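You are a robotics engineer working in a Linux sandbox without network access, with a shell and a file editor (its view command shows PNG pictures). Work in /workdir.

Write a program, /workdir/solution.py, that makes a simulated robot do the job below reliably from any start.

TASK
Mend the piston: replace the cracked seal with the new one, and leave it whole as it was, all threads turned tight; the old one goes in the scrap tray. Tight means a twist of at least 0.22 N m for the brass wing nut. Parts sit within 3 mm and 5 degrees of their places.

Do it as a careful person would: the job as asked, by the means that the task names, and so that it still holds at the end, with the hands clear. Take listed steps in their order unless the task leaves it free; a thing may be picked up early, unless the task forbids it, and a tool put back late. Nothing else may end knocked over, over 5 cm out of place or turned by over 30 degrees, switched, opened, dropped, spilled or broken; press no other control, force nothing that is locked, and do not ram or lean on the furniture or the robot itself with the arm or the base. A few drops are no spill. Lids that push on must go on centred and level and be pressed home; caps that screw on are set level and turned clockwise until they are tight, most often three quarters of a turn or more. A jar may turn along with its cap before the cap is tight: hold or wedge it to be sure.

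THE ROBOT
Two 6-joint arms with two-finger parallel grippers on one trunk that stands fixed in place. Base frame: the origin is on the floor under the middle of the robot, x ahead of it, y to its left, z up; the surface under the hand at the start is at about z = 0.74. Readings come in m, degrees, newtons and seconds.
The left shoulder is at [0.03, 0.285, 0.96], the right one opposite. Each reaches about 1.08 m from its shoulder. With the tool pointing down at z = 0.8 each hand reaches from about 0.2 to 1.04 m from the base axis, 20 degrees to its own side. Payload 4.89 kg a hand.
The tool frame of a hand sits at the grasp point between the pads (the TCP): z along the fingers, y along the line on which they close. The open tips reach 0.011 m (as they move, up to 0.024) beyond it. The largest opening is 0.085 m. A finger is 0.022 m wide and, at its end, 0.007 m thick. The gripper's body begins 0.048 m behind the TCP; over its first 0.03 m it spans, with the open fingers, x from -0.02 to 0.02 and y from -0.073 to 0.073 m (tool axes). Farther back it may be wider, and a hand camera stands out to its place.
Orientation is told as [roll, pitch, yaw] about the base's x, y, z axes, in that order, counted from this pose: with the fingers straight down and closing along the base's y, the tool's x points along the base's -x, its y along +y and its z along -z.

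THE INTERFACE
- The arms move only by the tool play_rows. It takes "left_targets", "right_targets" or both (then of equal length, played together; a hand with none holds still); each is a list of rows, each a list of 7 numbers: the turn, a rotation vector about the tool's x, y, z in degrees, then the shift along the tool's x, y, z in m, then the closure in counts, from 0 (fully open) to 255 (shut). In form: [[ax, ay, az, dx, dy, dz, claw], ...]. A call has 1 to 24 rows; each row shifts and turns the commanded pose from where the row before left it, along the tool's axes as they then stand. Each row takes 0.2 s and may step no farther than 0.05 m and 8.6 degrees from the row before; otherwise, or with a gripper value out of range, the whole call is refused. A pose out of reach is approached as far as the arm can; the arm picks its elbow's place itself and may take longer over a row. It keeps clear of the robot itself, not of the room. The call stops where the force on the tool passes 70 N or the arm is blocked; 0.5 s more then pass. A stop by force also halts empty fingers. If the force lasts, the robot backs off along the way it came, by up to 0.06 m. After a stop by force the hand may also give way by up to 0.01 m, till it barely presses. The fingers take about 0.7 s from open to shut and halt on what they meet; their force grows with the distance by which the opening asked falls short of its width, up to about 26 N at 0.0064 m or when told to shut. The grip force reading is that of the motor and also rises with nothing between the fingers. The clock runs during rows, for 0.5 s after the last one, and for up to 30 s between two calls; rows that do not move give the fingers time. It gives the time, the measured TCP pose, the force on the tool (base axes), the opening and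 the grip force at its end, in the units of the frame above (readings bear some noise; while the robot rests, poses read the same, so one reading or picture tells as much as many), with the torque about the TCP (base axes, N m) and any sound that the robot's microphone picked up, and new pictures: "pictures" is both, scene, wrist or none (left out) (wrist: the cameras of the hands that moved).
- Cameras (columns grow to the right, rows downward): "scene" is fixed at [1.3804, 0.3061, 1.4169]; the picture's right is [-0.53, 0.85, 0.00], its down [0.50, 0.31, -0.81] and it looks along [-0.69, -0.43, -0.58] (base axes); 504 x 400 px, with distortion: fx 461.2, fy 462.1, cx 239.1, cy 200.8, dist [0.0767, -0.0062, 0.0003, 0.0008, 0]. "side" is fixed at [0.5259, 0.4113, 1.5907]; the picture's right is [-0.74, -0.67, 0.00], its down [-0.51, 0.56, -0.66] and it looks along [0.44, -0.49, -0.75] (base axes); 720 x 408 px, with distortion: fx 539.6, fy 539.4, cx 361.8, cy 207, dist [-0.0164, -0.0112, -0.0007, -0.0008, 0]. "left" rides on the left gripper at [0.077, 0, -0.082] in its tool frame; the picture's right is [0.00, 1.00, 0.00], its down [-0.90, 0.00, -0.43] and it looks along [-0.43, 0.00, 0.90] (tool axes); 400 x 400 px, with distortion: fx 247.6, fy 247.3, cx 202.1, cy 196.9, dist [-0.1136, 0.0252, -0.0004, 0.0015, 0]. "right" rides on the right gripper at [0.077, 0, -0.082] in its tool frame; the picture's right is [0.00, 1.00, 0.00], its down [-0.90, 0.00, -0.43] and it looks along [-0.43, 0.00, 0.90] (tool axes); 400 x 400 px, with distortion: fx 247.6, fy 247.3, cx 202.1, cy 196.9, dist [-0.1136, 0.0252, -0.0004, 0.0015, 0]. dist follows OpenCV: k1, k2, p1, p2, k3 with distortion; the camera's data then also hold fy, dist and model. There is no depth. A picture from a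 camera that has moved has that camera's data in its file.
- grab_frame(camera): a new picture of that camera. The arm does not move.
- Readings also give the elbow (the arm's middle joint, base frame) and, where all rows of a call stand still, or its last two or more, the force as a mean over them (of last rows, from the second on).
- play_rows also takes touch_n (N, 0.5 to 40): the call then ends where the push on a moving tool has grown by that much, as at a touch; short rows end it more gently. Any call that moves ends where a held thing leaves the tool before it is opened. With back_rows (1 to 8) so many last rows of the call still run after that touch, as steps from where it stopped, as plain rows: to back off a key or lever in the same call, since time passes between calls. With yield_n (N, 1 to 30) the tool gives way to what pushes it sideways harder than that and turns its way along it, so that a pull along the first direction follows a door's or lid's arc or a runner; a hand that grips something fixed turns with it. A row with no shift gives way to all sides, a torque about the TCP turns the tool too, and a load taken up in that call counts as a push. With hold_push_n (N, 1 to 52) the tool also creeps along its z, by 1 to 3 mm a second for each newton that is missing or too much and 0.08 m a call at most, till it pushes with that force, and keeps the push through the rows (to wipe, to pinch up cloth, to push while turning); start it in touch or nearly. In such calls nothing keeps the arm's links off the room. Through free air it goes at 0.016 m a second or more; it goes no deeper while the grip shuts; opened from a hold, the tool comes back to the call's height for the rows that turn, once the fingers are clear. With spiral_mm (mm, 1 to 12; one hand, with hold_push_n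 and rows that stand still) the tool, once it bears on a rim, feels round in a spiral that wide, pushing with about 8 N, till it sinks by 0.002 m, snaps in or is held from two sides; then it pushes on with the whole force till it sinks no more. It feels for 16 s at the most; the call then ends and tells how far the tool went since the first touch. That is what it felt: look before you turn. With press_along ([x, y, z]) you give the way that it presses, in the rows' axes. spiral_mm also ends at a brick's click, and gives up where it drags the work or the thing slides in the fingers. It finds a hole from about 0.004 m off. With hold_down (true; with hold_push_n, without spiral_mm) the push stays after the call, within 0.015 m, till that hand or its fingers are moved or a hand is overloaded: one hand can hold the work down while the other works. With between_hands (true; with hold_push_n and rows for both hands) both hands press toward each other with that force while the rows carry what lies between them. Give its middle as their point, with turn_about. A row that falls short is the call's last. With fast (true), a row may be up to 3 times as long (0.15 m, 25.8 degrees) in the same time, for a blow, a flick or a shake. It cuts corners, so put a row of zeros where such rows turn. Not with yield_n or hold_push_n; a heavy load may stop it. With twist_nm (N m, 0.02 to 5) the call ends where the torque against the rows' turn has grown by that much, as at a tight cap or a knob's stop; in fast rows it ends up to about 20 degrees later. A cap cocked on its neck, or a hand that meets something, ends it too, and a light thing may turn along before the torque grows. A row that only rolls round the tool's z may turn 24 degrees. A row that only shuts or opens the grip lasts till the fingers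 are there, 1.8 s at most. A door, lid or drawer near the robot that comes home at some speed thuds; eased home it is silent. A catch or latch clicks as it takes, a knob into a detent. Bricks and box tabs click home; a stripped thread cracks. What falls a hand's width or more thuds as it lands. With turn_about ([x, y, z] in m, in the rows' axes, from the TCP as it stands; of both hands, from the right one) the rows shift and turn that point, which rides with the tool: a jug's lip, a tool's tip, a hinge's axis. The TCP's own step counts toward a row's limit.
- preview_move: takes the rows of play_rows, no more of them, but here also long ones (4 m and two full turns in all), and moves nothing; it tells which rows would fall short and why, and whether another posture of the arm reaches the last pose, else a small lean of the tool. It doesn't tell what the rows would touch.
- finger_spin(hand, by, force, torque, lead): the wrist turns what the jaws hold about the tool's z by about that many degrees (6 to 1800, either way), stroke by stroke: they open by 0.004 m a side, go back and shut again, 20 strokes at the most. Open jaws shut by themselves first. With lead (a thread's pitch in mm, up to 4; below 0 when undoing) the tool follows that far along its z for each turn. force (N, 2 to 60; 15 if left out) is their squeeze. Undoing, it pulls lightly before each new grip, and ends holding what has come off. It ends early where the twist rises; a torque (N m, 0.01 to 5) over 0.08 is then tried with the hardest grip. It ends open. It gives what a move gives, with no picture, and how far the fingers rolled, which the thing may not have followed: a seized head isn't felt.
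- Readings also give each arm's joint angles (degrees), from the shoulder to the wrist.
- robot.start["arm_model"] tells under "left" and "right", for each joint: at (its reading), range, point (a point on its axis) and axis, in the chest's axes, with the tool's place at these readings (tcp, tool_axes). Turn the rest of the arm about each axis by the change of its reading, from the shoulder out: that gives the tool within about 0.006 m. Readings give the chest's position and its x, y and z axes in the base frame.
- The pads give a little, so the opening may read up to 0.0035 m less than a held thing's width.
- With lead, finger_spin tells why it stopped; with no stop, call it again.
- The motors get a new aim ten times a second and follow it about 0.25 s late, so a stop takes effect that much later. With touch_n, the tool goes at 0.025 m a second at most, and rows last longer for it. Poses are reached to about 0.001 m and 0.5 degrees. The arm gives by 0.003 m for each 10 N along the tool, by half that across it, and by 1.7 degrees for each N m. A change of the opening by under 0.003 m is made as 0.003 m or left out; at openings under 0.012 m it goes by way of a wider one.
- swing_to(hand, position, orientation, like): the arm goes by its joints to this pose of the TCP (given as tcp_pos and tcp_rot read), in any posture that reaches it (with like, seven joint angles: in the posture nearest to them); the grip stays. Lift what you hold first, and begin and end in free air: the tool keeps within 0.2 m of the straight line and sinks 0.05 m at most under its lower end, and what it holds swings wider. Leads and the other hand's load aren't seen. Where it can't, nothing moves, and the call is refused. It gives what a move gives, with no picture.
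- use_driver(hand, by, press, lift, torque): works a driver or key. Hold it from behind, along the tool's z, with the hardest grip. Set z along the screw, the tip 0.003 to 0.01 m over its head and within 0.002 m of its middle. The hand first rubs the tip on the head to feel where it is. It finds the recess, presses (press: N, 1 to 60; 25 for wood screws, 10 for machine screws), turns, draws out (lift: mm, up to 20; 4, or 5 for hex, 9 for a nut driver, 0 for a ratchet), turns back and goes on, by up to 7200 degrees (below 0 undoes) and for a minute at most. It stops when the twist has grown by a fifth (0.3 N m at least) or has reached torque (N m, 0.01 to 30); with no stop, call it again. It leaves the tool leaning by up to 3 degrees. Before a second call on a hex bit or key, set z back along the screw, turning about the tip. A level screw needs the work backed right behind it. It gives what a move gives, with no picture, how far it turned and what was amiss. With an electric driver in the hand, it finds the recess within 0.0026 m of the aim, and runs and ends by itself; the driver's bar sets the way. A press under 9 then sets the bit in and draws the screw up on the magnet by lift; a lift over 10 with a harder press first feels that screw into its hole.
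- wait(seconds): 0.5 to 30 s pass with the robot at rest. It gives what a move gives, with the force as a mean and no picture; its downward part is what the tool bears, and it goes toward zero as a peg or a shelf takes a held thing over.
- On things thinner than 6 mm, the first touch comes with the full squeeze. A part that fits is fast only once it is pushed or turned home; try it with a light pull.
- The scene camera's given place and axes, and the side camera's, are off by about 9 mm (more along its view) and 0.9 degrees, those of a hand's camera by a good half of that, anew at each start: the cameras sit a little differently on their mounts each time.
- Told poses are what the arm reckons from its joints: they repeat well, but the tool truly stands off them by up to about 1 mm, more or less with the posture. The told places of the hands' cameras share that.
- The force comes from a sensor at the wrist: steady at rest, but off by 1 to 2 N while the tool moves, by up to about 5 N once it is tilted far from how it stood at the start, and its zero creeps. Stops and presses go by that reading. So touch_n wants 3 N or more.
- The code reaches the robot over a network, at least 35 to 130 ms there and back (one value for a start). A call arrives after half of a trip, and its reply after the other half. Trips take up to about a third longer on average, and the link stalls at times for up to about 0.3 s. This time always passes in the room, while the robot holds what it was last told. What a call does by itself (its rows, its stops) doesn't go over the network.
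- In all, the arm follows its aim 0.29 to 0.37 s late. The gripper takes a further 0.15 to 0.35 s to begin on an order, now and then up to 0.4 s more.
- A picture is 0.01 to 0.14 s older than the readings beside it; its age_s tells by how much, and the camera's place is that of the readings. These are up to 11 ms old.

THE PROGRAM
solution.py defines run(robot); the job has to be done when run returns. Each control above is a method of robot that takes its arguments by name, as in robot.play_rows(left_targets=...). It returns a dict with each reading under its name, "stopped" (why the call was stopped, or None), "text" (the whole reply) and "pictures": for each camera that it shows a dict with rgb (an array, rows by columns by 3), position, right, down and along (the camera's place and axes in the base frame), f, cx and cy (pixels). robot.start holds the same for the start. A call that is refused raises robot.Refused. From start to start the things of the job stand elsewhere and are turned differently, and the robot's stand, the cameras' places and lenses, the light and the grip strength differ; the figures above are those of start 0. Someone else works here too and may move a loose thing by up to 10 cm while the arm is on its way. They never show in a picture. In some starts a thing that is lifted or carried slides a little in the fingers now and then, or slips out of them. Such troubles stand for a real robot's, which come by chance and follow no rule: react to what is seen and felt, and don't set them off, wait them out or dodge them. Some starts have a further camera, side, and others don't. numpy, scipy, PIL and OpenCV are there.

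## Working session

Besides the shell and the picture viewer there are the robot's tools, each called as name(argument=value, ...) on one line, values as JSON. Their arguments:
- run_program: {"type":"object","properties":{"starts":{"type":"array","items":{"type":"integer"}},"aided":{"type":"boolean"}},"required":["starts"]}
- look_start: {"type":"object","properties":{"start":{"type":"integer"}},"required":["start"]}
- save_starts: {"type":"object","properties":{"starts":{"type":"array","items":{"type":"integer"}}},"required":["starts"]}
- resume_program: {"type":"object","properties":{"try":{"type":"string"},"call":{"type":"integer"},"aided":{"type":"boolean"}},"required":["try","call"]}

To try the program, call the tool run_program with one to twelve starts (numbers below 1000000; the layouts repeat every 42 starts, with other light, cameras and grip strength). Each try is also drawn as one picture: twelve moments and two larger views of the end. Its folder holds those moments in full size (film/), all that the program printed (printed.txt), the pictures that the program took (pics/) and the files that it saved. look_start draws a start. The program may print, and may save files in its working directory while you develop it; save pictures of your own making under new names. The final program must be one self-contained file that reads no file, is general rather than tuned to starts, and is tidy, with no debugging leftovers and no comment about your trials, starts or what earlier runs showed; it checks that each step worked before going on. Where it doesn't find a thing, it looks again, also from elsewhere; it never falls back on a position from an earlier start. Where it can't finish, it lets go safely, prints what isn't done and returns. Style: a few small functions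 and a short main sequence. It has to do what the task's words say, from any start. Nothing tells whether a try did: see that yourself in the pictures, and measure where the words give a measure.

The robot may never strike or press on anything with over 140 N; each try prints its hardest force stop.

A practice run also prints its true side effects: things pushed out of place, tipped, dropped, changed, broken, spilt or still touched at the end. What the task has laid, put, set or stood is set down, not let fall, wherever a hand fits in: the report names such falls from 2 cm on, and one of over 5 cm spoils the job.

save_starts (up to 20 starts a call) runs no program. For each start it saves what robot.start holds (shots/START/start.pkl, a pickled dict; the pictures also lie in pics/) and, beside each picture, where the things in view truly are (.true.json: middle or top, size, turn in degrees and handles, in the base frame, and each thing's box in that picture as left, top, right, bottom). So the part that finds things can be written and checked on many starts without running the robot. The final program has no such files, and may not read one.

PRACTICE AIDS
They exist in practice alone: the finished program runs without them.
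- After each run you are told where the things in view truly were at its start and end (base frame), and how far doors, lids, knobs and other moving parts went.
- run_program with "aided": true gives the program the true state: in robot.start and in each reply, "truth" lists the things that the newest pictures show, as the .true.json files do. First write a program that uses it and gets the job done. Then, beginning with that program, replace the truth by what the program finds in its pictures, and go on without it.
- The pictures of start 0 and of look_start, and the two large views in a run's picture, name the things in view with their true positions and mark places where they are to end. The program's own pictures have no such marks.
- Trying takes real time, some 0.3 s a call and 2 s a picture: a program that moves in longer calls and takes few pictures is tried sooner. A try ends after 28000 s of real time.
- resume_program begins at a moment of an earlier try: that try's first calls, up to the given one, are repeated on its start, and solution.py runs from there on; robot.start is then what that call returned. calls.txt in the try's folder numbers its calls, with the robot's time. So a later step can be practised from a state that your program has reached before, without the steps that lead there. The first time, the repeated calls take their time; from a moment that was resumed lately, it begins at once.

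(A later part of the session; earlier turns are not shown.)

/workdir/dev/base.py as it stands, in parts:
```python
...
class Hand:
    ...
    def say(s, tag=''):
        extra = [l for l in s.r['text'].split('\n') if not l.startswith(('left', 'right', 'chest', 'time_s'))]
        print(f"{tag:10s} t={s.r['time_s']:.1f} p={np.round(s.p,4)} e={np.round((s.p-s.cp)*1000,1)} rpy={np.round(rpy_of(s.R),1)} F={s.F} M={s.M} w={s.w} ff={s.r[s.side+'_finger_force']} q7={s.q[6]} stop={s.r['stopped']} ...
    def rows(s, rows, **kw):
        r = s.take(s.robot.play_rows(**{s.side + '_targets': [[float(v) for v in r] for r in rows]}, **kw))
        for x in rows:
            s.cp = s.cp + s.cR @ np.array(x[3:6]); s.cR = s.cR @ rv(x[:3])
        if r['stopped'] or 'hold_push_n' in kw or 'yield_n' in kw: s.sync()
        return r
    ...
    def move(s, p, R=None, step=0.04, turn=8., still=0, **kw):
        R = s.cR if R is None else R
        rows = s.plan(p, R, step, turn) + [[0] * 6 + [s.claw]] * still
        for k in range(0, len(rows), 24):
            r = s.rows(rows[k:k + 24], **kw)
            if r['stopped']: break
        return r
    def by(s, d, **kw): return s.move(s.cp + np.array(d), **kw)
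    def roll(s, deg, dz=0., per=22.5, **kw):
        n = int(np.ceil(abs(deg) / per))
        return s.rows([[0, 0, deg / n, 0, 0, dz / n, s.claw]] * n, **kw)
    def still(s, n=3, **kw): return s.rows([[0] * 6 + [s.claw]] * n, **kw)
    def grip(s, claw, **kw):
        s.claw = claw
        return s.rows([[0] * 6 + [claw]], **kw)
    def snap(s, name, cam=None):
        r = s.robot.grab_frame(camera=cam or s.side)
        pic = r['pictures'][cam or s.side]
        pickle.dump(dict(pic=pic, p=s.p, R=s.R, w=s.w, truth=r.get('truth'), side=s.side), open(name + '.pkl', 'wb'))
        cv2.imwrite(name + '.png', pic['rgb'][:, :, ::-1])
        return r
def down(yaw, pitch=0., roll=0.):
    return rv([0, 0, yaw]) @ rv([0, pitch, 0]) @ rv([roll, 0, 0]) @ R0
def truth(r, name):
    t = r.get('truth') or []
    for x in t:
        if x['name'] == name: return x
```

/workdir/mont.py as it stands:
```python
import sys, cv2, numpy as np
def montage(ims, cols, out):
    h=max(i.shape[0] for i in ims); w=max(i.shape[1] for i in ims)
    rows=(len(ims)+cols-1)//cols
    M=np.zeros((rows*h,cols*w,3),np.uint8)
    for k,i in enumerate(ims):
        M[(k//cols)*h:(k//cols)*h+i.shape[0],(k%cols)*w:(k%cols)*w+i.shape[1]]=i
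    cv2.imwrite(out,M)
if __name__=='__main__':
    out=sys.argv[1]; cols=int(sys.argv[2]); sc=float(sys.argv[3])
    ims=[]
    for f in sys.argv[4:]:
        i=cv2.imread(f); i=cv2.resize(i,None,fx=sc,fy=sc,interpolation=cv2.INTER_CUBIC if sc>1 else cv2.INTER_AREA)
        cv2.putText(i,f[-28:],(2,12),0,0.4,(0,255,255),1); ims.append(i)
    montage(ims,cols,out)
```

View /workdir/v/a.png

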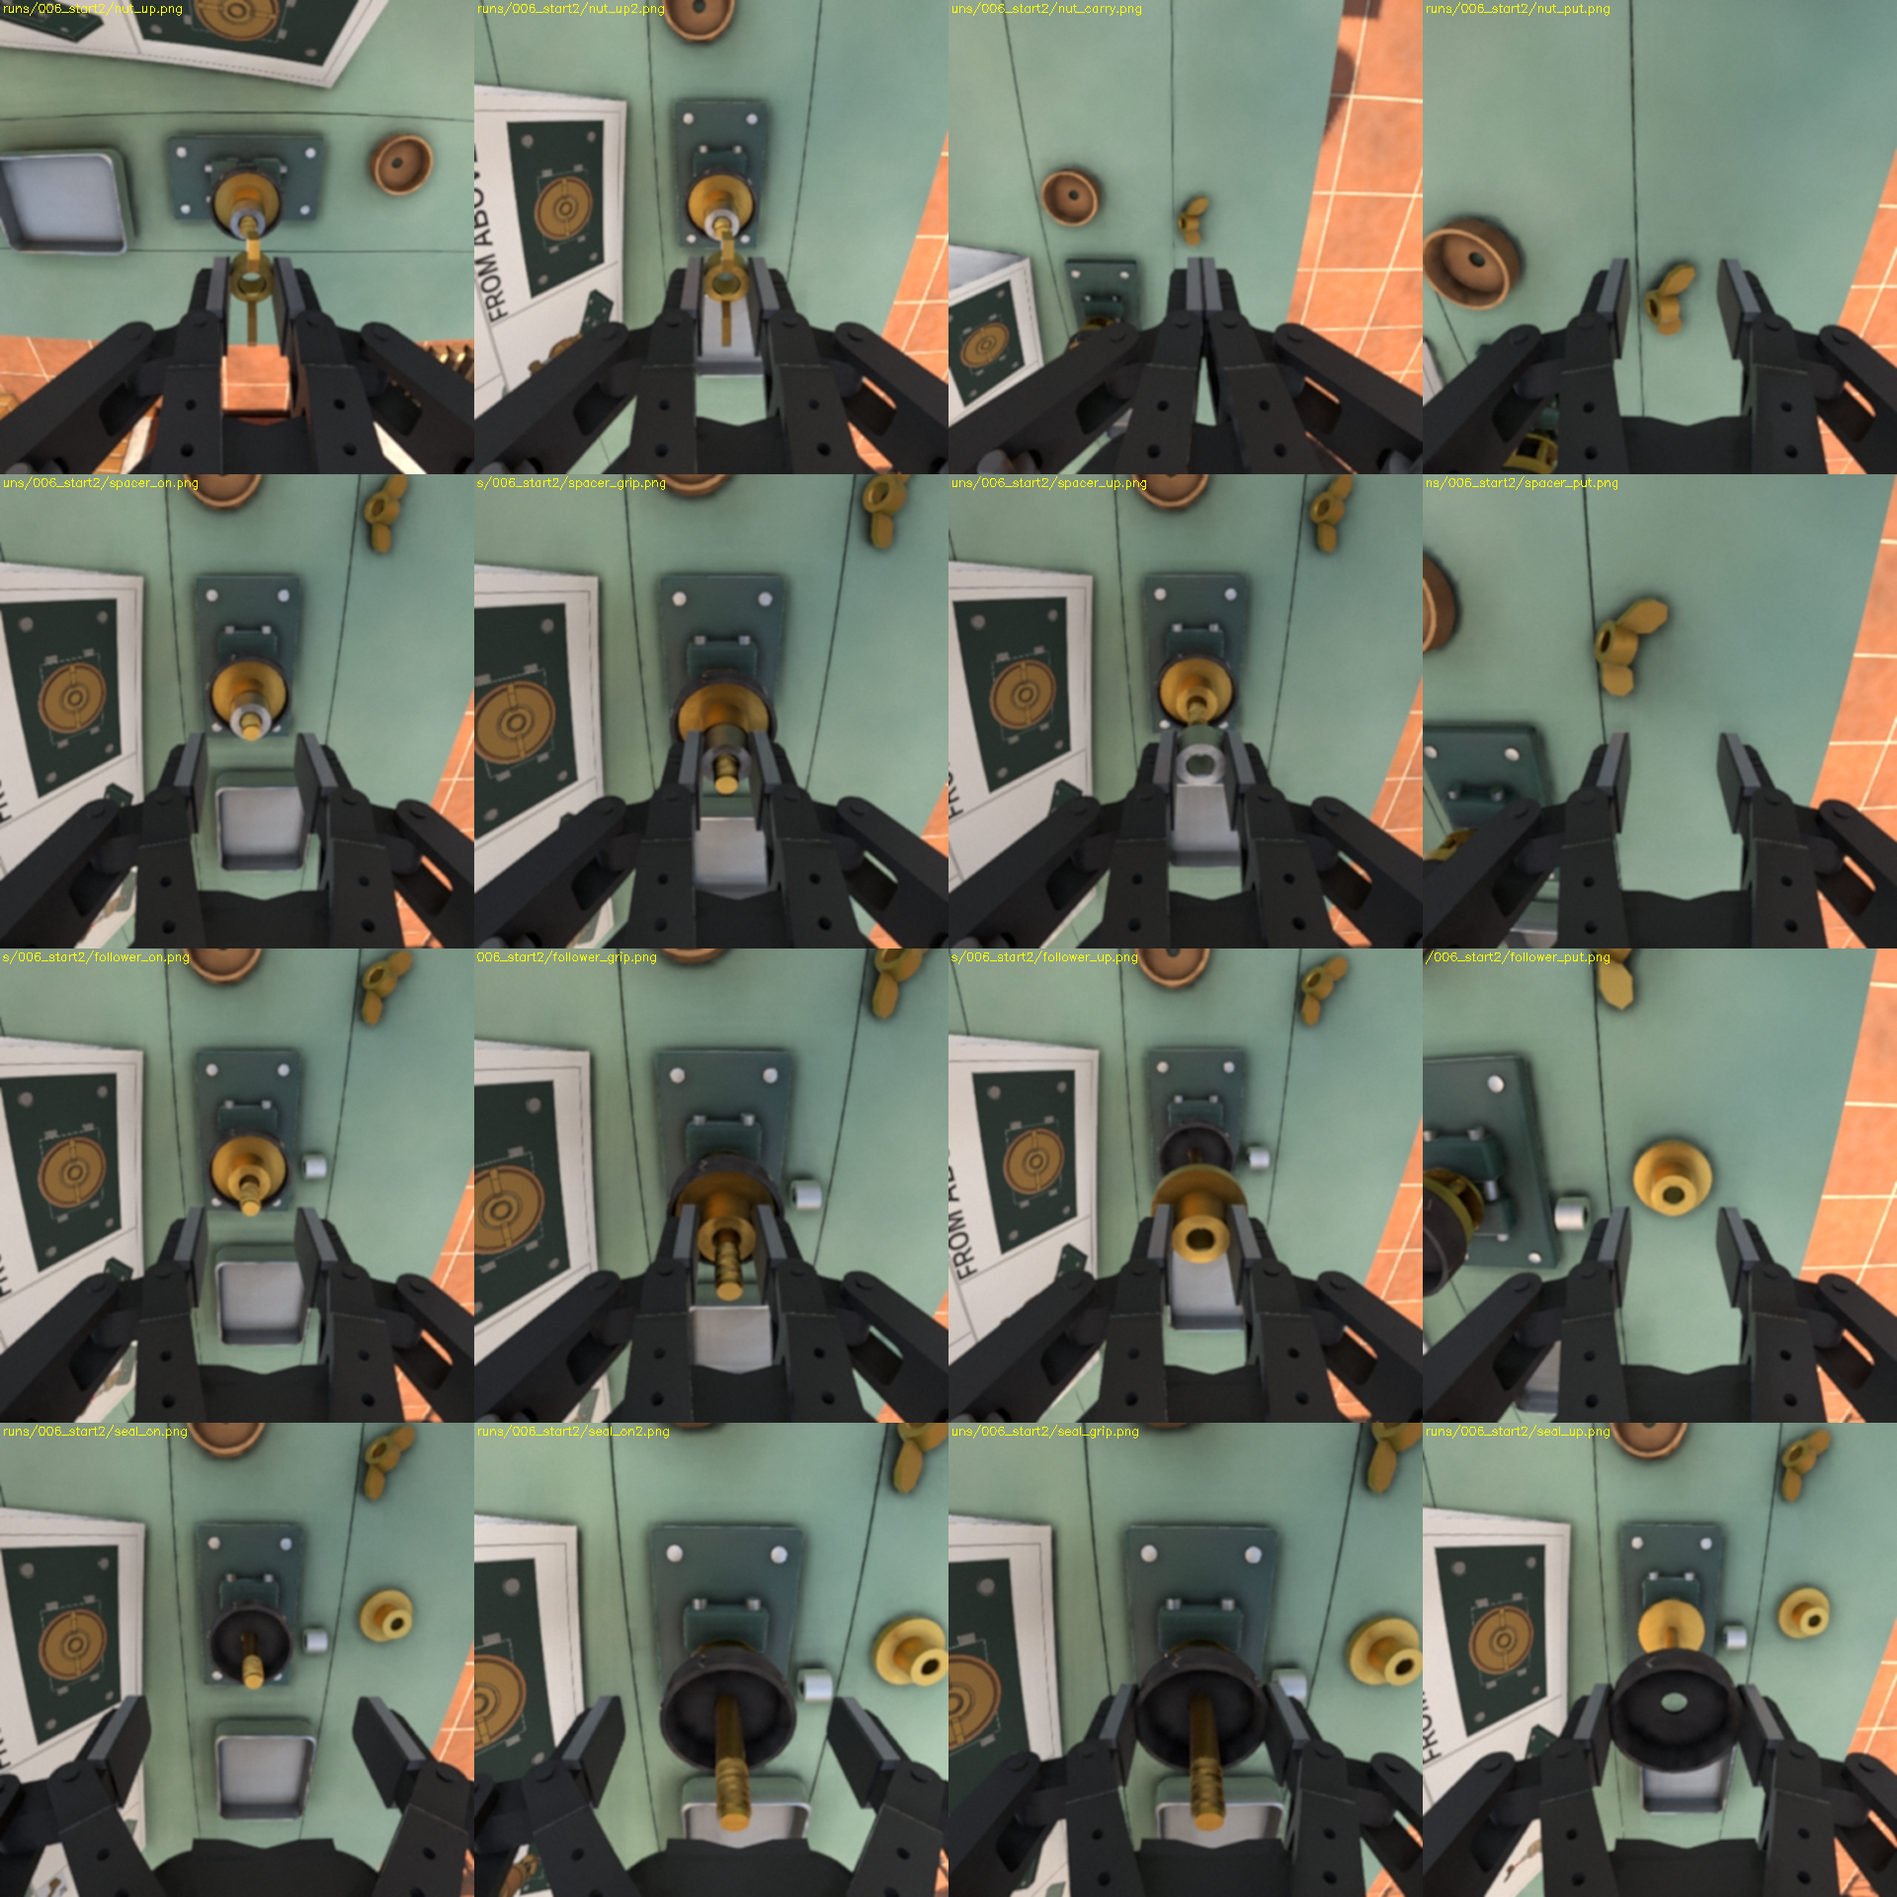

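```bash
cd /workdir && R=runs/006_start2; sed -n 120,150p $R/calls.txt; ls $R/film; cat > dev/e4.py <<'E'
def run(robot):
    h = Hand(robot, 'left', 255)
    c = np.array([0.78, 0.04])
    h.by([0, 0, 0.04]); h.say('up')
    h.move([*c, 0.93], down(0)); h.say('turn')
    h.move([*(c + [-0.16, 0.10]), 0.93]); h.say('carry'); print(h.r['text'])
E
cat dev/base.py dev/e4.py > solution.py
```

```text
120 163.3 s play_rows
121 163.3 s grab_frame
122 164.8 s play_rows
123 165.8 s play_rows
124 165.9 s grab_frame
125 168.9 s play_rows
126 169.0 s grab_frame
127 170.6 s play_rows
128 170.6 s grab_frame
129 172.3 s play_rows
130 174.3 s play_rows
131 175.7 s play_rows
132 176.8 s play_rows
133 176.8 s grab_frame
134 178.3 s play_rows
135 178.3 s grab_frame
136 180.0 s play_rows
137 180.1 s grab_frame
138 181.3 s play_rows
139 182.8 s play_rows
140 182.8 s grab_frame
141 183.9 s play_rows
142 185.5 s play_rows
143 185.6 s grab_frame
144 186.4 s play_rows
145 187.9 s play_rows
146 188.0 s grab_frame
147 189.6 s play_rows
148 191.8 s play_rows
149 193.3 s play_rows
150 194.3 s play_rows
00_0s.png
01_17s.png
02_33s.png
03_52s.png
04_71s.png
05_90s.png
06_103s.png
07_122s.png
08_145s.png
09_171s.png
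10_200s.png
11_229s.png
```

resume_program(try="005_start2", call=122, aided=true)

```text
start 2: the program ran to its end; ended at 171 s after 3 calls; force stops 0; side effects: wp nut is still touched; picture: runs/007_start2/film.png
truly, at the start (base frame, m): new seal middle [0.636, 0.022, 0.749], turned -148.0 degrees; brass follower middle [0.78, 0.04, 0.82], turned -180.0 degrees; steel spacer middle [0.78, 0.04, 0.842], turned -180.0 degrees; brass wing nut middle [0.78, 0.04, 0.862], turned -180.0 degrees; cracked seal middle [0.78, 0.04, 0.811], turned 180.0 degrees; scrap top [0.96, 0.06, 0.744], turned 180.0 degrees
truly, at the end (base frame, m): new seal middle [0.636, 0.022, 0.749], turned -148.0 degrees; brass follower middle [0.78, 0.04, 0.82], turned -180.0 degrees; steel spacer middle [0.78, 0.04, 0.842], turned -180.0 degrees; brass wing nut middle [0.619, 0.14, 0.915], turned -179.0 degrees; cracked seal middle [0.78, 0.04, 0.811], turned -180.0 degrees; scrap top [0.96, 0.06, 0.744], turned 180.0 degrees; scrap tray middle [0.96, 0.06, 0.754], turned 180.0 degrees; piston leaflet middle [0.904, -0.166, 0.873], turned 172.0 degrees
up         t=165.8 p=[0.7791 0.0403 0.9293] e=[-0.5  0.1  0.2] rpy=[-0.1 -0.1 89.9] F=[ 0.3  0.2 -0.5] M=[-0.03  0.03  0.01] w=0.0198 ff=43.2 q7=108.3 stop=None 
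turn       t=169.0 p=[0.7791 0.04   0.9301] e=[-0.9 -0.   0.1] rpy=[0.2 0.1 0. ] F=[ 0.6  0.1 -0.5] M=[-0.01  0.08  0.  ] w=0.0198 ff=42.5 q7=18.4 stop=None 
carry      t=170.8 p=[0.6191 0.1404 0.93  ] e=[-0.9  0.4  0. ] rpy=[-0.1  0.   0.1] F=[0.  0.3 0.1] M=[-0.05 -0.02  0.  ] w=0.0198 ff=42.4 q7=14.2 stop=None 
time_s: 170.8
left_tcp_pos: [0.6191, 0.1404, 0.93]
left_tcp_rot: [-0.1, 0.0, 0.1]
left_ft_force: [0.0, 0.3, 0.1]
left_moment: [-0.05, -0.02, 0.0]
left_gripper_width: 0.0198
left_finger_force: 42.4
left_joint angles: [14.2, 22.5, 0.0, 94.9, 117.4, 89.9, 14.2]
left_elbow: [0.216, 0.3739, 1.3529]
right_tcp_pos: [0.5289, -0.1858, 1.1434]
right_tcp_rot: [0.1, 0.0, 0.0]
right_ft_force: [-0.1, 0.2, -0.7]
right_moment: [-0.02, -0.02, 0.0]
right_gripper_width: 0.0851
right_finger_force: 0.1
right_joint angles: [11.7, 2.0, 0.0, 88.0, 89.9, 89.9, 11.7]
right_elbow: [0.0731, -0.41, 1.385]
left joints allow a turn about the tool's z of: [190.0, -160.0]
chest position: [-0.0, 0.0001, 0.96]
chest axes: [[1.0, 0.0001, 0.0001], [-0.0001, 1.0, -0.0001], [-0.0001, 0.0001, 1.0]]
```

```bash
cd /workdir && cat > dev/e5.py <<'E'
class Lost(Exception): pass
def rel(h, name, tag):
    r = h.snap(tag); t = truth(r, name)
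    if t: print('   ', tag, 'in hand', np.round(h.R.T @ (np.array(t['centre']) - h.p) * 1000, 1), 'tilt', t['tilt'], 'yaw', t['yaw'], 'at', t['centre'])
    return t
def held(h, name):
    if h.w < 0.01 or h.r['stopped'] and 'force' not in h.r['stopped']:
        h.say('LOST'); print(h.r['text']); h.still(); rel(h, name, 'lost'); raise Lost
def put(h, name, xy, z, opening):
    h.move([*xy, h.cp[2]], step=0.03); held(h, name)
    h.move([*xy, z + 0.004], step=0.03); held(h, name); rel(h, name, name[-3:] + '_put')
    h.by([0, 0, -0.012], step=0.002, touch_n=3)
    h.grip(opening); h.move([*xy, 0.92])
def pick(h, name, xy, z, opening):
    h.claw = opening
    h.move([*xy, 0.92], down(0)); t = truth(h.snap(name[-3:] + '_find'), name); print('   found', t)
    xy = t['centre'][:2]
    h.move([*xy, 0.85]); h.move([*xy, z], still=2); h.grip(255)
    h.move([*xy, 0.895], step=0.03); held(h, name)
def mount(h, name, c, ztop, zend, opening):
    h.move([*c, ztop + 0.006], step=0.03, still=2); held(h, name); rel(h, name, name[-3:] + '_over')
    h.move([*c, zend - 0.004], step=0.004, touch_n=4); h.say('mount')
    if opening is not None:
        h.grip(opening); h.move([*c, 0.92]); print('   ', truth(h.snap(name[-3:] + '_mounted'), name))
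def run(robot):
    try: job(robot)
    except Lost: pass
def job(robot):
    c = np.array(truth(robot.start, 'brass wing nut')['centre'][:2]); ns = truth(robot.start, 'new seal')['centre'][:2]
    tray = np.array(truth(robot.start, 'scrap')['top'][:2])
    h = Hand(robot, 'left')
    h.move([*c, 0.95], down(0)); h.claw = 60
    h.move([*c, 0.875], still=2); h.grip(255); h.roll(-90)
    Z = lambda cl: [0] * 6 + [cl]
    for k in range(15):
        h.rows([Z(60)] + [[0, 0, 22.5, 0, 0, 0, 60]] * 8 + [Z(255)] + [[0, 0, -22.5, 0, 0, -0.75e-3 / 8, 255]] * 8 + [[0, 0, 0, 0, 0, -0.002, 255], Z(255), Z(255)])
        if k > 9: h.say('pull%d' % k)
        if h.F[2] > -3: break
        h.by([0, 0, -0.002])
    h.move([*c, 0.895]); h.roll(90); held(h, 'brass wing nut')
    spots = [c + d for d in ([-0.15, 0.09], [-0.07, 0.11], [0.01, 0.11], [-0.15, 0.0], [-0.23, 0.09], [-0.23, 0.0])]
    spots = [s for s in spots if np.linalg.norm(s - ns) > 0.075]
    put(h, 'brass wing nut', spots[0], 0.765, 140)
    h.move([*c, 0.92]); h.move([*c, 0.859], still=2); h.grip(255); h.move([*c, 0.895], step=0.02); held(h, 'steel spacer')
    put(h, 'steel spacer', spots[1], 0.765, 140)
    h.move([*c, 0.92]); h.claw = 160; h.move([*c, 0.840], still=2); h.grip(255); h.move([*c, 0.904], step=0.02); held(h, 'brass follower')
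    put(h, 'brass follower', spots[2], 0.774, 140)
    h.claw = 0
    u = tray - [0.06, 0.42]; yaw = np.degrees(np.arctan2(u[1], u[0]))
    R = down(yaw, -28)
    h.move([*c, 0.92], R); h.move(np.array([*c, 0.809]) - R[:, 2] * 0.012, still=2); h.grip(255); h.say('seal'); h.by([0, 0, 0.07], step=0.02); held(h, 'cracked seal')
    h.move(np.array([*tray, 0.86]) - R[:, 2] * 0.012, step=0.03); held(h, 'cracked seal')
    h.move(np.array([*tray, 0.756]) - R[:, 2] * 0.012, step=0.02, touch_n=6); h.say('tray'); rel(h, 'cracked seal', 'tray')
    h.by([0, 0, -0.01], step=0.002, touch_n=3); h.say('tray'); h.grip(70); h.by([-0.0, 0, 0.06]); rel(h, 'cracked seal', 'tray2'); h.move([*c, 0.93], down(0))
    pick(h, 'new seal', ns, 0.763, 0); mount(h, 'new seal', c, 0.885, 0.825, 40)
    pick(h, 'brass follower', spots[2], 0.774, 140); h.by([0, 0, 0.01]); mount(h, 'brass follower', c, 0.896, 0.840, 160)
    pick(h, 'steel spacer', spots[1], 0.765, 140); mount(h, 'steel spacer', c, 0.887, 0.859, 140)
    pick(h, 'brass wing nut', spots[0], 0.765, 140); h.move([*c, 0.895], down(90)); mount(h, 'brass wing nut', c, 0.886, 0.88, None)
E
cat dev/base.py dev/e5.py > solution.py
```

```text
(no output)
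```

run_program(starts=[4,6,10,13], aided=true)

```text
start 4: the program ran to its end; ended at 233 s after 114 calls; force stops 0; side effects: wp nut is still touched; picture: runs/008_start4/film.png
truly, at the start (base frame, m): new seal middle [0.808, 0.087, 0.749], turned 16.0 degrees; brass follower middle [0.78, -0.01, 0.82], turned 180.0 degrees; steel spacer middle [0.78, -0.01, 0.842], turned 180.0 degrees; brass wing nut middle [0.78, -0.01, 0.862], turned 180.0 degrees; cracked seal middle [0.78, -0.01, 0.811], turned 180.0 degrees; scrap top [0.96, 0.01, 0.744], turned 180.0 degrees; piston leaflet middle [0.91, -0.29, 0.873], turned -174.0 degrees
truly, at the end (base frame, m): new seal middle [0.78, -0.01, 0.811], turned 16.0 degrees; brass follower middle [0.78, -0.01, 0.82], turned -180.0 degrees; steel spacer middle [0.781, -0.01, 0.842], turned -179.0 degrees; brass wing nut middle [0.78, -0.01, 0.871], turned -80.0 degrees; cracked seal middle [0.96, 0.011, 0.753], turned -180.0 degrees; scrap top [0.96, 0.01, 0.744], turned 180.0 degrees; scrap tray middle [0.96, 0.01, 0.754], turned 180.0 degrees; piston leaflet middle [0.91, -0.29, 0.873], turned -174.0 degrees
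054, 0.054, 0.018], 'yaw': 15.0, 'tilt': 0, 'foot_top_z': [0.802, 0.82]}
   found {'name': 'brass follower', 'centre': [0.63, -0.009, 0.754], 'size': [0.046, 0.046, 0.028], 'yaw': 180.0, 'tilt': 0, 'foot_top_z': [0.74, 0.768]}
    wer_over in hand [ 0.6 -0.  20.9] tilt 0 yaw 180.0 at [0.78, -0.01, 0.881]
mount      t=200.4 p=[ 0.7803 -0.01    0.8402] e=[0. 0. 0.] rpy=[-0.   0.2 -0.1] F=[ 0.  -0.3  0.6] M=[ 0.04 -0.03  0.02] w=0.024 ff=41.8 q7=21.5 stop=stopped in row 17 (left hand): the force on the tool changed by as much as was asked; the commanded pose now lies on the row's line, as far along as the tool got ["stopped in row 17 (left hand): the force on the tool changed by as much as was asked; the commanded pose now lies on the row's line, as far along as the tool got"]
    {'name': 'brass follower', 'centre': [0.78, -0.01, 0.82], 'size': [0.046, 0.046, 0.028], 'yaw': -180.0, 'tilt': 0, 'foot_top_z': [0.806, 0.834]}
   found {'name': 'steel spacer', 'centre': [0.71, 0.099, 0.748], 'size': [0.021, 0.021, 0.016], 'yaw': -179.0, 'tilt': 0, 'foot_top_z': [0.74, 0.756]}
    cer_over in hand [-0.2  0.4 18.1] tilt 0 yaw -179.0 at [0.78, -0.01, 0.875]
mount      t=216.1 p=[ 0.78   -0.0098  0.8594] e=[0. 0. 0.] rpy=[-0.   0.2 -0.1] F=[0.5 0.1 0.9] M=[-0.04  0.03  0.03] w=0.0207 ff=42.5 q7=21.5 stop=stopped in row 10 (left hand): the force on the tool changed by as much as was asked; the commanded pose now lies on the row's line, as far along as the tool got ["stopped in row 10 (left hand): the force on the tool changed by as much as was asked; the commanded pose now lies on the row's line, as far along as the tool got"]
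    {'name': 'steel spacer', 'centre': [0.781, -0.01, 0.842], 'size': [0.021, 0.021, 0.016], 'yaw': -179.0, 'tilt': 0, 'foot_top_z': [0.834, 0.85]}
   found {'name': 'brass wing nut', 'centre': [0.631, 0.081, 0.752], 'size': [0.052, 0.02, 0.025], 'yaw': -175.0, 'tilt': 0, 'foot_top_z': [0.74, 0.765]}
    nut_over in hand [ 0.3 -0.3 11.8] tilt 0 yaw -84.0 at [0.78, -0.011, 0.88]
mount      t=233.0 p=[ 0.7799 -0.0102  0.8834] e=[0. 0. 0.] rpy=[-0.2 -0.1 90.1] F=[ 0.3 -0.1  1.7] M=[0.01 0.02 0.02] w=0.0195 ff=41.5 q7=111.8 stop=stopped in row 5 (left hand): the force on the tool changed by as much as was asked; the commanded pose now lies on the row's line, as far along as the tool got ["stopped in row 5 (left hand): the force on the tool changed by as much as was asked; the commanded pose now lies on the row's line, as far along as the tool got"]

start 6: the program ran to its end; ended at 68 s after 22 calls; force stops 0; side effects: none; picture: runs/008_start6/film.png
truly, at the start (base frame, m): new seal middle [0.693, -0.085, 0.749], turned -87.0 degrees; brass follower middle [0.78, -0.01, 0.82], turned 180.0 degrees; steel spacer middle [0.78, -0.01, 0.842], turned 180.0 degrees; brass wing nut middle [0.78, -0.01, 0.862], turned 180.0 degrees; cracked seal middle [0.78, -0.01, 0.811], turned 180.0 degrees; scrap top [0.96, 0.01, 0.744], turned 180.0 degrees; piston leaflet middle [0.859, -0.272, 0.873], turned -180.0 degrees
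truly, at the end (base frame, m): new seal middle [0.693, -0.085, 0.749], turned -87.0 degrees; brass follower middle [0.78, -0.01, 0.82], turned 180.0 degrees; steel spacer middle [0.78, -0.01, 0.842], turned 180.0 degrees; brass wing nut middle [0.78, -0.01, 0.867], turned -48.0 degrees; cracked seal middle [0.78, -0.01, 0.811], turned 180.0 degrees; scrap top [0.96, 0.01, 0.744], turned 180.0 degrees; scrap tray middle [0.96, 0.01, 0.754], turned 180.0 degrees; piston leaflet middle [0.859, -0.272, 0.873], turned -180.0 degrees
LOST       t=66.3 p=[0.6874 0.0462 0.8956] e=[0. 0. 0.] rpy=[ 0.  -0.2  0. ] F=[-0.3  0.4 -0.1] M=[-0.03 -0.04 -0.01] w=0.0 ff=30.2 q7=20.2 stop=stopped in row 4 (left hand): the held thing left the tool; the commanded pose is now the measured one ['stopped in row 4 (left hand): the held thing left the tool; the commanded pose is now the measured one']
time_s: 66.3
left_tcp_pos: [0.6874, 0.0462, 0.8956]
left_tcp_rot: [0.0, -0.2, 0.0]
left_ft_force: [-0.3, 0.4, -0.1]
left_moment: [-0.03, -0.04, -0.01]
left_gripper_width: 0.0
left_finger_force: 30.2
left_joint angles: [20.3, 37.6, 0.0, 76.3, 114.1, 90.1, 20.2]
left_elbow: [0.301, 0.3242, 1.2969]
right_tcp_pos: [0.5823, -0.233, 1.0911]
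right_tcp_rot: [0.0, 0.0, 0.0]
right_ft_force: [0.4, 0.5, -0.1]
right_moment: [-0.07, 0.06, -0.01]
right_gripper_width: 0.0852
right_finger_force: 0.1
right_joint angles: [5.7, 6.6, 0.0, 90.5, 97.2, 90.0, 5.6]
right_elbow: [0.1081, -0.408, 1.3819]
left joints allow a turn about the tool's z of: [190.0, -150.0]
chest position: [-0.0003, 0.0003, 0.9599]
chest axes: [[1.0, 0.0001, 0.0001], [-0.0001, 1.0, -0.0003], [-0.0001, 0.0003, 1.0]]
stopped in row 4 (left hand): the held thing left the tool; the commanded pose is now the measured one
    lost in hand [-92.6 -55.7  28.4] tilt 0 yaw -48.0 at [0.78, -0.01, 0.867]

start 10: the program ran to its end; ended at 35 s after 13 calls; force stops 0; side effects: wp nut is still touched; picture: runs/008_start10/film.png
truly, at the start (base frame, m): new seal middle [0.617, 0.114, 0.749], turned -70.0 degrees; brass follower middle [0.78, 0.04, 0.82], turned 180.0 degrees; steel spacer middle [0.78, 0.04, 0.842], turned 180.0 degrees; brass wing nut middle [0.78, 0.04, 0.862], turned 180.0 degrees; cracked seal middle [0.78, 0.04, 0.811], turned 180.0 degrees; scrap top [0.96, 0.06, 0.744], turned 180.0 degrees; piston leaflet middle [0.835, -0.127, 0.873], turned 177.0 degrees
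truly, at the end (base frame, m): new seal middle [0.617, 0.114, 0.749], turned -70.0 degrees; brass follower middle [0.78, 0.04, 0.82], turned 180.0 degrees; steel spacer middle [0.78, 0.04, 0.842], turned -180.0 degrees; brass wing nut middle [0.78, 0.04, 0.865], turned 38.0 degrees; cracked seal middle [0.78, 0.04, 0.811], turned 180.0 degrees; scrap top [0.96, 0.06, 0.744], turned 180.0 degrees; piston leaflet middle [0.835, -0.127, 0.873], turned 177.0 degrees; scrap tray middle [0.96, 0.06, 0.754], turned 180.0 degrees
LOST       t=33.2 p=[0.7809 0.0405 0.8966] e=[0. 0. 0.] rpy=[0.1 0.  3.9] F=[-0.9  0.   0.7] M=[-0.06 -0.14  0.01] w=0.0 ff=25.7 q7=22.2 stop=stopped in row 4 (left hand): the held thing left the tool; the commanded pose is now the measured one ['stopped in row 4 (left hand): the held thing left the tool; the commanded pose is now the measured one']
time_s: 33.2
left_tcp_pos: [0.7809, 0.0405, 0.8966]
left_tcp_rot: [0.1, 0.0, 3.9]
left_ft_force: [-0.9, 0.0, 0.7]
left_moment: [-0.06, -0.14, 0.01]
left_gripper_width: 0.0
left_finger_force: 25.7
left_joint angles: [18.3, 49.7, 0.0, 54.5, 104.2, 90.1, 22.2]
left_elbow: [0.3652, 0.3109, 1.2351]
right_tcp_pos: [0.6241, -0.1556, 1.0624]
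right_tcp_rot: [0.0, 0.1, 0.0]
right_ft_force: [0.3, 0.4, 0.4]
right_moment: [-0.04, 0.04, 0.0]
right_gripper_width: 0.0853
right_finger_force: 0.1
right_joint angles: [12.7, 16.7, 0.0, 82.5, 99.0, 89.9, 12.6]
right_elbow: [0.1771, -0.386, 1.367]
left joints allow a turn about the tool's z of: [190.0, -150.0]
chest position: [-0.0001, 0.0, 0.96]
chest axes: [[1.0, 0.0, 0.0001], [0.0, 1.0, 0.0], [-0.0001, 0.0, 1.0]]
stopped in row 4 (left hand): the held thing left the tool; the commanded pose is now the measured one
    lost in hand [ 0.8 -0.3 31.4] tilt 0 yaw 38.0 at [0.78, 0.04, 0.865]

start 13: the program ran to its end; ended at 175 s after 75 calls; force stops 0; side effects: none; picture: runs/008_start13/film.png
truly, at the start (base frame, m): new seal middle [0.612, -0.011, 0.749], turned -123.0 degrees; brass follower middle [0.78, -0.06, 0.82], turned 180.0 degrees; steel spacer middle [0.78, -0.06, 0.842], turned 180.0 degrees; brass wing nut middle [0.78, -0.06, 0.862], turned 180.0 degrees; cracked seal middle [0.78, -0.06, 0.811], turned 180.0 degrees; scrap top [0.96, -0.04, 0.744], turned 180.0 degrees; piston leaflet middle [0.704, -0.318, 0.873], turned -179.0 degrees
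truly, at the end (base frame, m): new seal middle [0.621, 0.009, 0.749], turned -83.0 degrees; brass follower middle [0.551, -0.06, 0.754], turned -178.0 degrees; steel spacer middle [0.79, 0.05, 0.748], turned -179.0 degrees; brass wing nut middle [0.712, 0.051, 0.752], turned 177.0 degrees; cracked seal middle [0.96, -0.037, 0.753], turned -178.0 degrees; scrap top [0.96, -0.039, 0.744], turned -180.0 degrees; piston leaflet middle [0.704, -0.318, 0.873], turned -179.0 degrees; scrap tray middle [0.96, -0.039, 0.754], turned -180.0 degrees
 p=[ 0.7794 -0.0617  0.8861] e=[-0.6 -1.7  0.1] rpy=[ 0.2  0.6 89.9] F=[-2.4 -6.5 -1.3] M=[-0.06 -0.07  0.01] w=0.0196 ff=38.1 q7=114.6 stop=None 
    nut_put in hand [-2.4  0.7 13.3] tilt 0 yaw 178.0 at [0.712, 0.051, 0.756]
    cer_put in hand [-0.8  0.5 16.8] tilt 0 yaw -179.0 at [0.791, 0.05, 0.752]
    wer_put in hand [-0.2  0.6 23. ] tilt 0 yaw -178.0 at [0.551, -0.06, 0.755]
seal       t=147.7 p=[ 0.7745 -0.0573  0.8191] e=[-0.5  0.1 -0.5] rpy=[ -0.1 -28.  -27. ] F=[-0.6  1.1 -0.2] M=[-0.21 -0.14 -0.08] w=0.054 ff=37.5 q7=-2.3 stop=None 
tray       t=156.2 p=[ 0.9543 -0.0361  0.767 ] e=[-0.7  1.3  0.4] rpy=[ -0.1 -28.  -27. ] F=[-0.6  1.3  0.9] M=[-0.15 -0.15 -0.05] w=0.054 ff=37.7 q7=-7.6 stop=None 
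    tray in hand [-1.5  0.9  9.9] tilt 0 yaw -178.0 at [0.96, -0.038, 0.759]
tray       t=157.5 p=[ 0.9543 -0.0361  0.767 ] e=[0. 0. 0.] rpy=[ -0.1 -28.  -27. ] F=[-0.5  1.6  0.6] M=[-0.17 -0.18 -0.07] w=0.054 ff=37.5 q7=-7.6 stop=stopped in row 3 (left hand): the force on the tool changed by as much as was asked; the commanded pose now lies on the row's line, as far along as the tool got ["stopped in row 3 (left hand): the force on the tool changed by as much as was asked; the commanded pose now lies on the row's line, as far along as the tool got"]
    tray2 in hand [29.8  2.2 67.5] tilt 0 yaw -178.0 at [0.96, -0.037, 0.753]
   found {'name': 'new seal', 'centre': [0.612, -0.011, 0.749], 'size': [0.054, 0.054, 0.018], 'yaw': -123.0, 'tilt': 0, 'foot_top_z': [0.74, 0.758]}
LOST       t=174.1 p=[ 0.6116 -0.012   0.8952] e=[-0.4 -1.   0.2] rpy=[-0.  -0.2  0.1] F=[-0.5 -0.4 -0.4] M=[ 0.05 -0.07  0.  ] w=0.0 ff=30.2 q7=27.2 stop=None 
time_s: 174.1
left_tcp_pos: [0.6116, -0.012, 0.8952]
left_tcp_rot: [0.0, -0.2, 0.1]
left_ft_force: [-0.5, -0.4, -0.4]
left_moment: [0.05, -0.07, 0.0]
left_gripper_width: 0.0
left_finger_force: 30.2
left_joint angles: [27.1, 33.8, 0.0, 82.8, 116.9, 90.1, 27.2]
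left_elbow: [0.268, 0.3061, 1.3129]
right_tcp_pos: [0.5782, -0.3121, 1.1307]
right_tcp_rot: [0.0, 0.0, -0.1]
right_ft_force: [-0.1, 0.2, 0.3]
right_moment: [-0.02, -0.05, 0.01]
right_gripper_width: 0.0852
right_finger_force: 0.1
right_joint angles: [-2.9, 2.8, 0.0, 88.9, 91.7, 90.0, -2.8]
right_elbow: [0.0811, -0.414, 1.3851]
left joints allow a turn about the tool's z of: [200.0, -140.0]
chest position: [-0.0001, 0.0001, 0.9602]
chest axes: [[1.0, 0.0, 0.0], [0.0, 1.0, 0.0], [0.0, 0.0, 1.0]]
    lost in hand [ -8.8  21.1 146. ] tilt 0 yaw -83.0 at [0.621, 0.009, 0.749]
```

```bash
cd /workdir && for s in 4 13; do echo == $s; cut -c1-250 runs/008_start$s/printed.txt | head -24; done; cat runs/008_start10/calls.txt; cat runs/008_start6/calls.txt;  python3 mont.py v/a.png 3 1.4 runs/008_start{6,10,13}/lost.png runs/008_start13/{eal_find,tray,tray2}.png
```

```text
== 4
pull10     t=97.4 p=[ 0.7798 -0.0108  0.884 ] e=[-0.2 -0.8 -1.3] rpy=[-0.2  0.  90.3] F=[ 4.4 -4.5 -3.6] M=[-0.04 -0.01 -0.04] w=0.0195 ff=41.4 q7=112.1 stop=None 
pull11     t=105.7 p=[ 0.7794 -0.0094  0.8869] e=[-0.6  0.6  0.9] rpy=[-0.1  0.  90.1] F=[-0.2 -0.4 -0.3] M=[ 0.04 -0.04  0.01] w=0.0195 ff=41.7 q7=111.7 stop=None 
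    nut_put in hand [-1.   0.3 12.8] tilt 0 yaw -175.0 at [0.631, 0.081, 0.757]
    cer_put in hand [-1.3  0.2 17.3] tilt 0 yaw -179.0 at [0.711, 0.099, 0.752]
    wer_put in hand [ 0.1  0.4 20. ] tilt 0 yaw 180.0 at [0.63, -0.009, 0.758]
seal       t=152.6 p=[ 0.7747 -0.0082  0.8187] e=[-0.2 -0.5 -0.9] rpy=[  0.3 -27.7 -24.7] F=[1.  0.1 0.3] M=[0.   0.13 0.04] w=0.0537 ff=41.7 q7=-3.0 stop=None 
tray       t=161.2 p=[0.9552 0.0128 0.7669] e=[0.3 0.5 0.3] rpy=[  0.2 -27.8 -24.7] F=[1.  0.1 0.9] M=[-0.05  0.08  0.05] w=0.0537 ff=41.5 q7=-8.0 stop=None 
    tray in hand [-0.8  0.3  9.4] tilt 0 yaw 180.0 at [0.96, 0.011, 0.759]
tray       t=162.4 p=[0.955  0.0128 0.7668] e=[0. 0. 0.] rpy=[  0.2 -27.7 -24.7] F=[1.  0.4 1.2] M=[-0.06  0.09  0.04] w=0.0537 ff=41.5 q7=-8.0 stop=stopped in row 3 (left hand): the force on the tool changed by as much as was asked; the commanded po
    tray2 in hand [29.5  0.2 68.7] tilt 0 yaw -180.0 at [0.96, 0.011, 0.753]
   found {'name': 'new seal', 'centre': [0.808, 0.087, 0.749], 'size': [0.054, 0.054, 0.018], 'yaw': 16.0, 'tilt': 0, 'foot_top_z': [0.74, 0.758]}
    eal_over in hand [-1.   0.1 14.7] tilt 0 yaw 15.0 at [0.78, -0.01, 0.876]
mount      t=182.3 p=[ 0.779  -0.0104  0.8252] e=[0. 0. 0.] rpy=[-0.1 -0.3  0.3] F=[0.  0.  0.4] M=[ 0.   -0.01  0.02] w=0.0537 ff=40.8 q7=22.0 stop=stopped in row 18 (left hand): the force on the tool changed by as much as was asked; the commanded p
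    {'name': 'new seal', 'centre': [0.78, -0.01, 0.811], 'size': [0.054, 0.054, 0.018], 'yaw': 15.0, 'tilt': 0, 'foot_top_z': [0.802, 0.82]}
   found {'name': 'brass follower', 'centre': [0.63, -0.009, 0.754], 'size': [0.046, 0.046, 0.028], 'yaw': 180.0, 'tilt': 0, 'foot_top_z': [0.74, 0.768]}
    wer_over in hand [ 0.6 -0.  20.9] tilt 0 yaw 180.0 at [0.78, -0.01, 0.881]
mount      t=200.4 p=[ 0.7803 -0.01    0.8402] e=[0. 0. 0.] rpy=[-0.   0.2 -0.1] F=[ 0.  -0.3  0.6] M=[ 0.04 -0.03  0.02] w=0.024 ff=41.8 q7=21.5 stop=stopped in row 17 (left hand): the force on the tool changed by as much as was asked; the commanded
    {'name': 'brass follower', 'centre': [0.78, -0.01, 0.82], 'size': [0.046, 0.046, 0.028], 'yaw': -180.0, 'tilt': 0, 'foot_top_z': [0.806, 0.834]}
   found {'name': 'steel spacer', 'centre': [0.71, 0.099, 0.748], 'size': [0.021, 0.021, 0.016], 'yaw': -179.0, 'tilt': 0, 'foot_top_z': [0.74, 0.756]}
    cer_over in hand [-0.2  0.4 18.1] tilt 0 yaw -179.0 at [0.78, -0.01, 0.875]
mount      t=216.1 p=[ 0.78   -0.0098  0.8594] e=[0. 0. 0.] rpy=[-0.   0.2 -0.1] F=[0.5 0.1 0.9] M=[-0.04  0.03  0.03] w=0.0207 ff=42.5 q7=21.5 stop=stopped in row 10 (left hand): the force on the tool changed by as much as was asked; the commanded p
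    {'name': 'steel spacer', 'centre': [0.781, -0.01, 0.842], 'size': [0.021, 0.021, 0.016], 'yaw': -179.0, 'tilt': 0, 'foot_top_z': [0.834, 0.85]}
   found {'name': 'brass wing nut', 'centre': [0.631, 0.081, 0.752], 'size': [0.052, 0.02, 0.025], 'yaw': -175.0, 'tilt': 0, 'foot_top_z': [0.74, 0.765]}
    nut_over in hand [ 0.3 -0.3 11.8] tilt 0 yaw -84.0 at [0.78, -0.011, 0.88]
== 13
pull10     t=95.7 p=[ 0.7793 -0.0619  0.8837] e=[-0.7 -1.9 -1.6] rpy=[ 0.1  0.4 89.8] F=[-1.3 -6.7 -3.4] M=[-0.16 -0.12 -0.01] w=0.0196 ff=37.9 q7=114.6 stop=None 
pull11     t=104.2 p=[ 0.7794 -0.0617  0.8861] e=[-0.6 -1.7  0.1] rpy=[ 0.2  0.6 89.9] F=[-2.4 -6.5 -1.3] M=[-0.06 -0.07  0.01] w=0.0196 ff=38.1 q7=114.6 stop=None 
    nut_put in hand [-2.4  0.7 13.3] tilt 0 yaw 178.0 at [0.712, 0.051, 0.756]
    cer_put in hand [-0.8  0.5 16.8] tilt 0 yaw -179.0 at [0.791, 0.05, 0.752]
    wer_put in hand [-0.2  0.6 23. ] tilt 0 yaw -178.0 at [0.551, -0.06, 0.755]
seal       t=147.7 p=[ 0.7745 -0.0573  0.8191] e=[-0.5  0.1 -0.5] rpy=[ -0.1 -28.  -27. ] F=[-0.6  1.1 -0.2] M=[-0.21 -0.14 -0.08] w=0.054 ff=37.5 q7=-2.3 stop=None 
tray       t=156.2 p=[ 0.9543 -0.0361  0.767 ] e=[-0.7  1.3  0.4] rpy=[ -0.1 -28.  -27. ] F=[-0.6  1.3  0.9] M=[-0.15 -0.15 -0.05] w=0.054 ff=37.7 q7=-7.6 stop=None 
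    tray in hand [-1.5  0.9  9.9] tilt 0 yaw -178.0 at [0.96, -0.038, 0.759]
tray       t=157.5 p=[ 0.9543 -0.0361  0.767 ] e=[0. 0. 0.] rpy=[ -0.1 -28.  -27. ] F=[-0.5  1.6  0.6] M=[-0.17 -0.18 -0.07] w=0.054 ff=37.5 q7=-7.6 stop=stopped in row 3 (left hand): the force on the tool changed by as much as was asked; the command
    tray2 in hand [29.8  2.2 67.5] tilt 0 yaw -178.0 at [0.96, -0.037, 0.753]
   found {'name': 'new seal', 'centre': [0.612, -0.011, 0.749], 'size': [0.054, 0.054, 0.018], 'yaw': -123.0, 'tilt': 0, 'foot_top_z': [0.74, 0.758]}
LOST       t=174.1 p=[ 0.6116 -0.012   0.8952] e=[-0.4 -1.   0.2] rpy=[-0.  -0.2  0.1] F=[-0.5 -0.4 -0.4] M=[ 0.05 -0.07  0.  ] w=0.0 ff=30.2 q7=27.2 stop=None 
time_s: 174.1
left_tcp_pos: [0.6116, -0.012, 0.8952]
left_tcp_rot: [0.0, -0.2, 0.1]
left_ft_force: [-0.5, -0.4, -0.4]
left_moment: [0.05, -0.07, 0.0]
left_gripper_width: 0.0
left_finger_force: 30.2
left_joint angles: [27.1, 33.8, 0.0, 82.8, 116.9, 90.1, 27.2]
left_elbow: [0.268, 0.3061, 1.3129]
right_tcp_pos: [0.5782, -0.3121, 1.1307]
right_tcp_rot: [0.0, 0.0, -0.1]
right_ft_force: [-0.1, 0.2, 0.3]
1 2.7 s play_rows
2 4.2 s play_rows
3 6.1 s play_rows
4 7.6 s play_rows
5 15.5 s play_rows
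6 16.4 s play_rows
7 23.1 s play_rows
8 23.9 s play_rows
9 30.6 s play_rows
10 31.5 s play_rows
11 33.2 s play_rows
12 34.5 s play_rows
13 34.6 s grab_frame
1 2.4 s play_rows
2 4.0 s play_rows
3 6.1 s play_rows
4 7.7 s play_rows
5 14.7 s play_rows
6 15.6 s play_rows
7 22.8 s play_rows
8 23.8 s play_rows
9 30.9 s play_rows
10 31.9 s play_rows
11 38.7 s play_rows
12 39.8 s play_rows
13 46.6 s play_rows
14 47.6 s play_rows
15 54.3 s play_rows
16 55.3 s play_rows
17 62.3 s play_rows
18 63.2 s play_rows
19 64.8 s play_rows
20 66.3 s play_rows
21 67.7 s play_rows
22 67.8 s grab_frame
```

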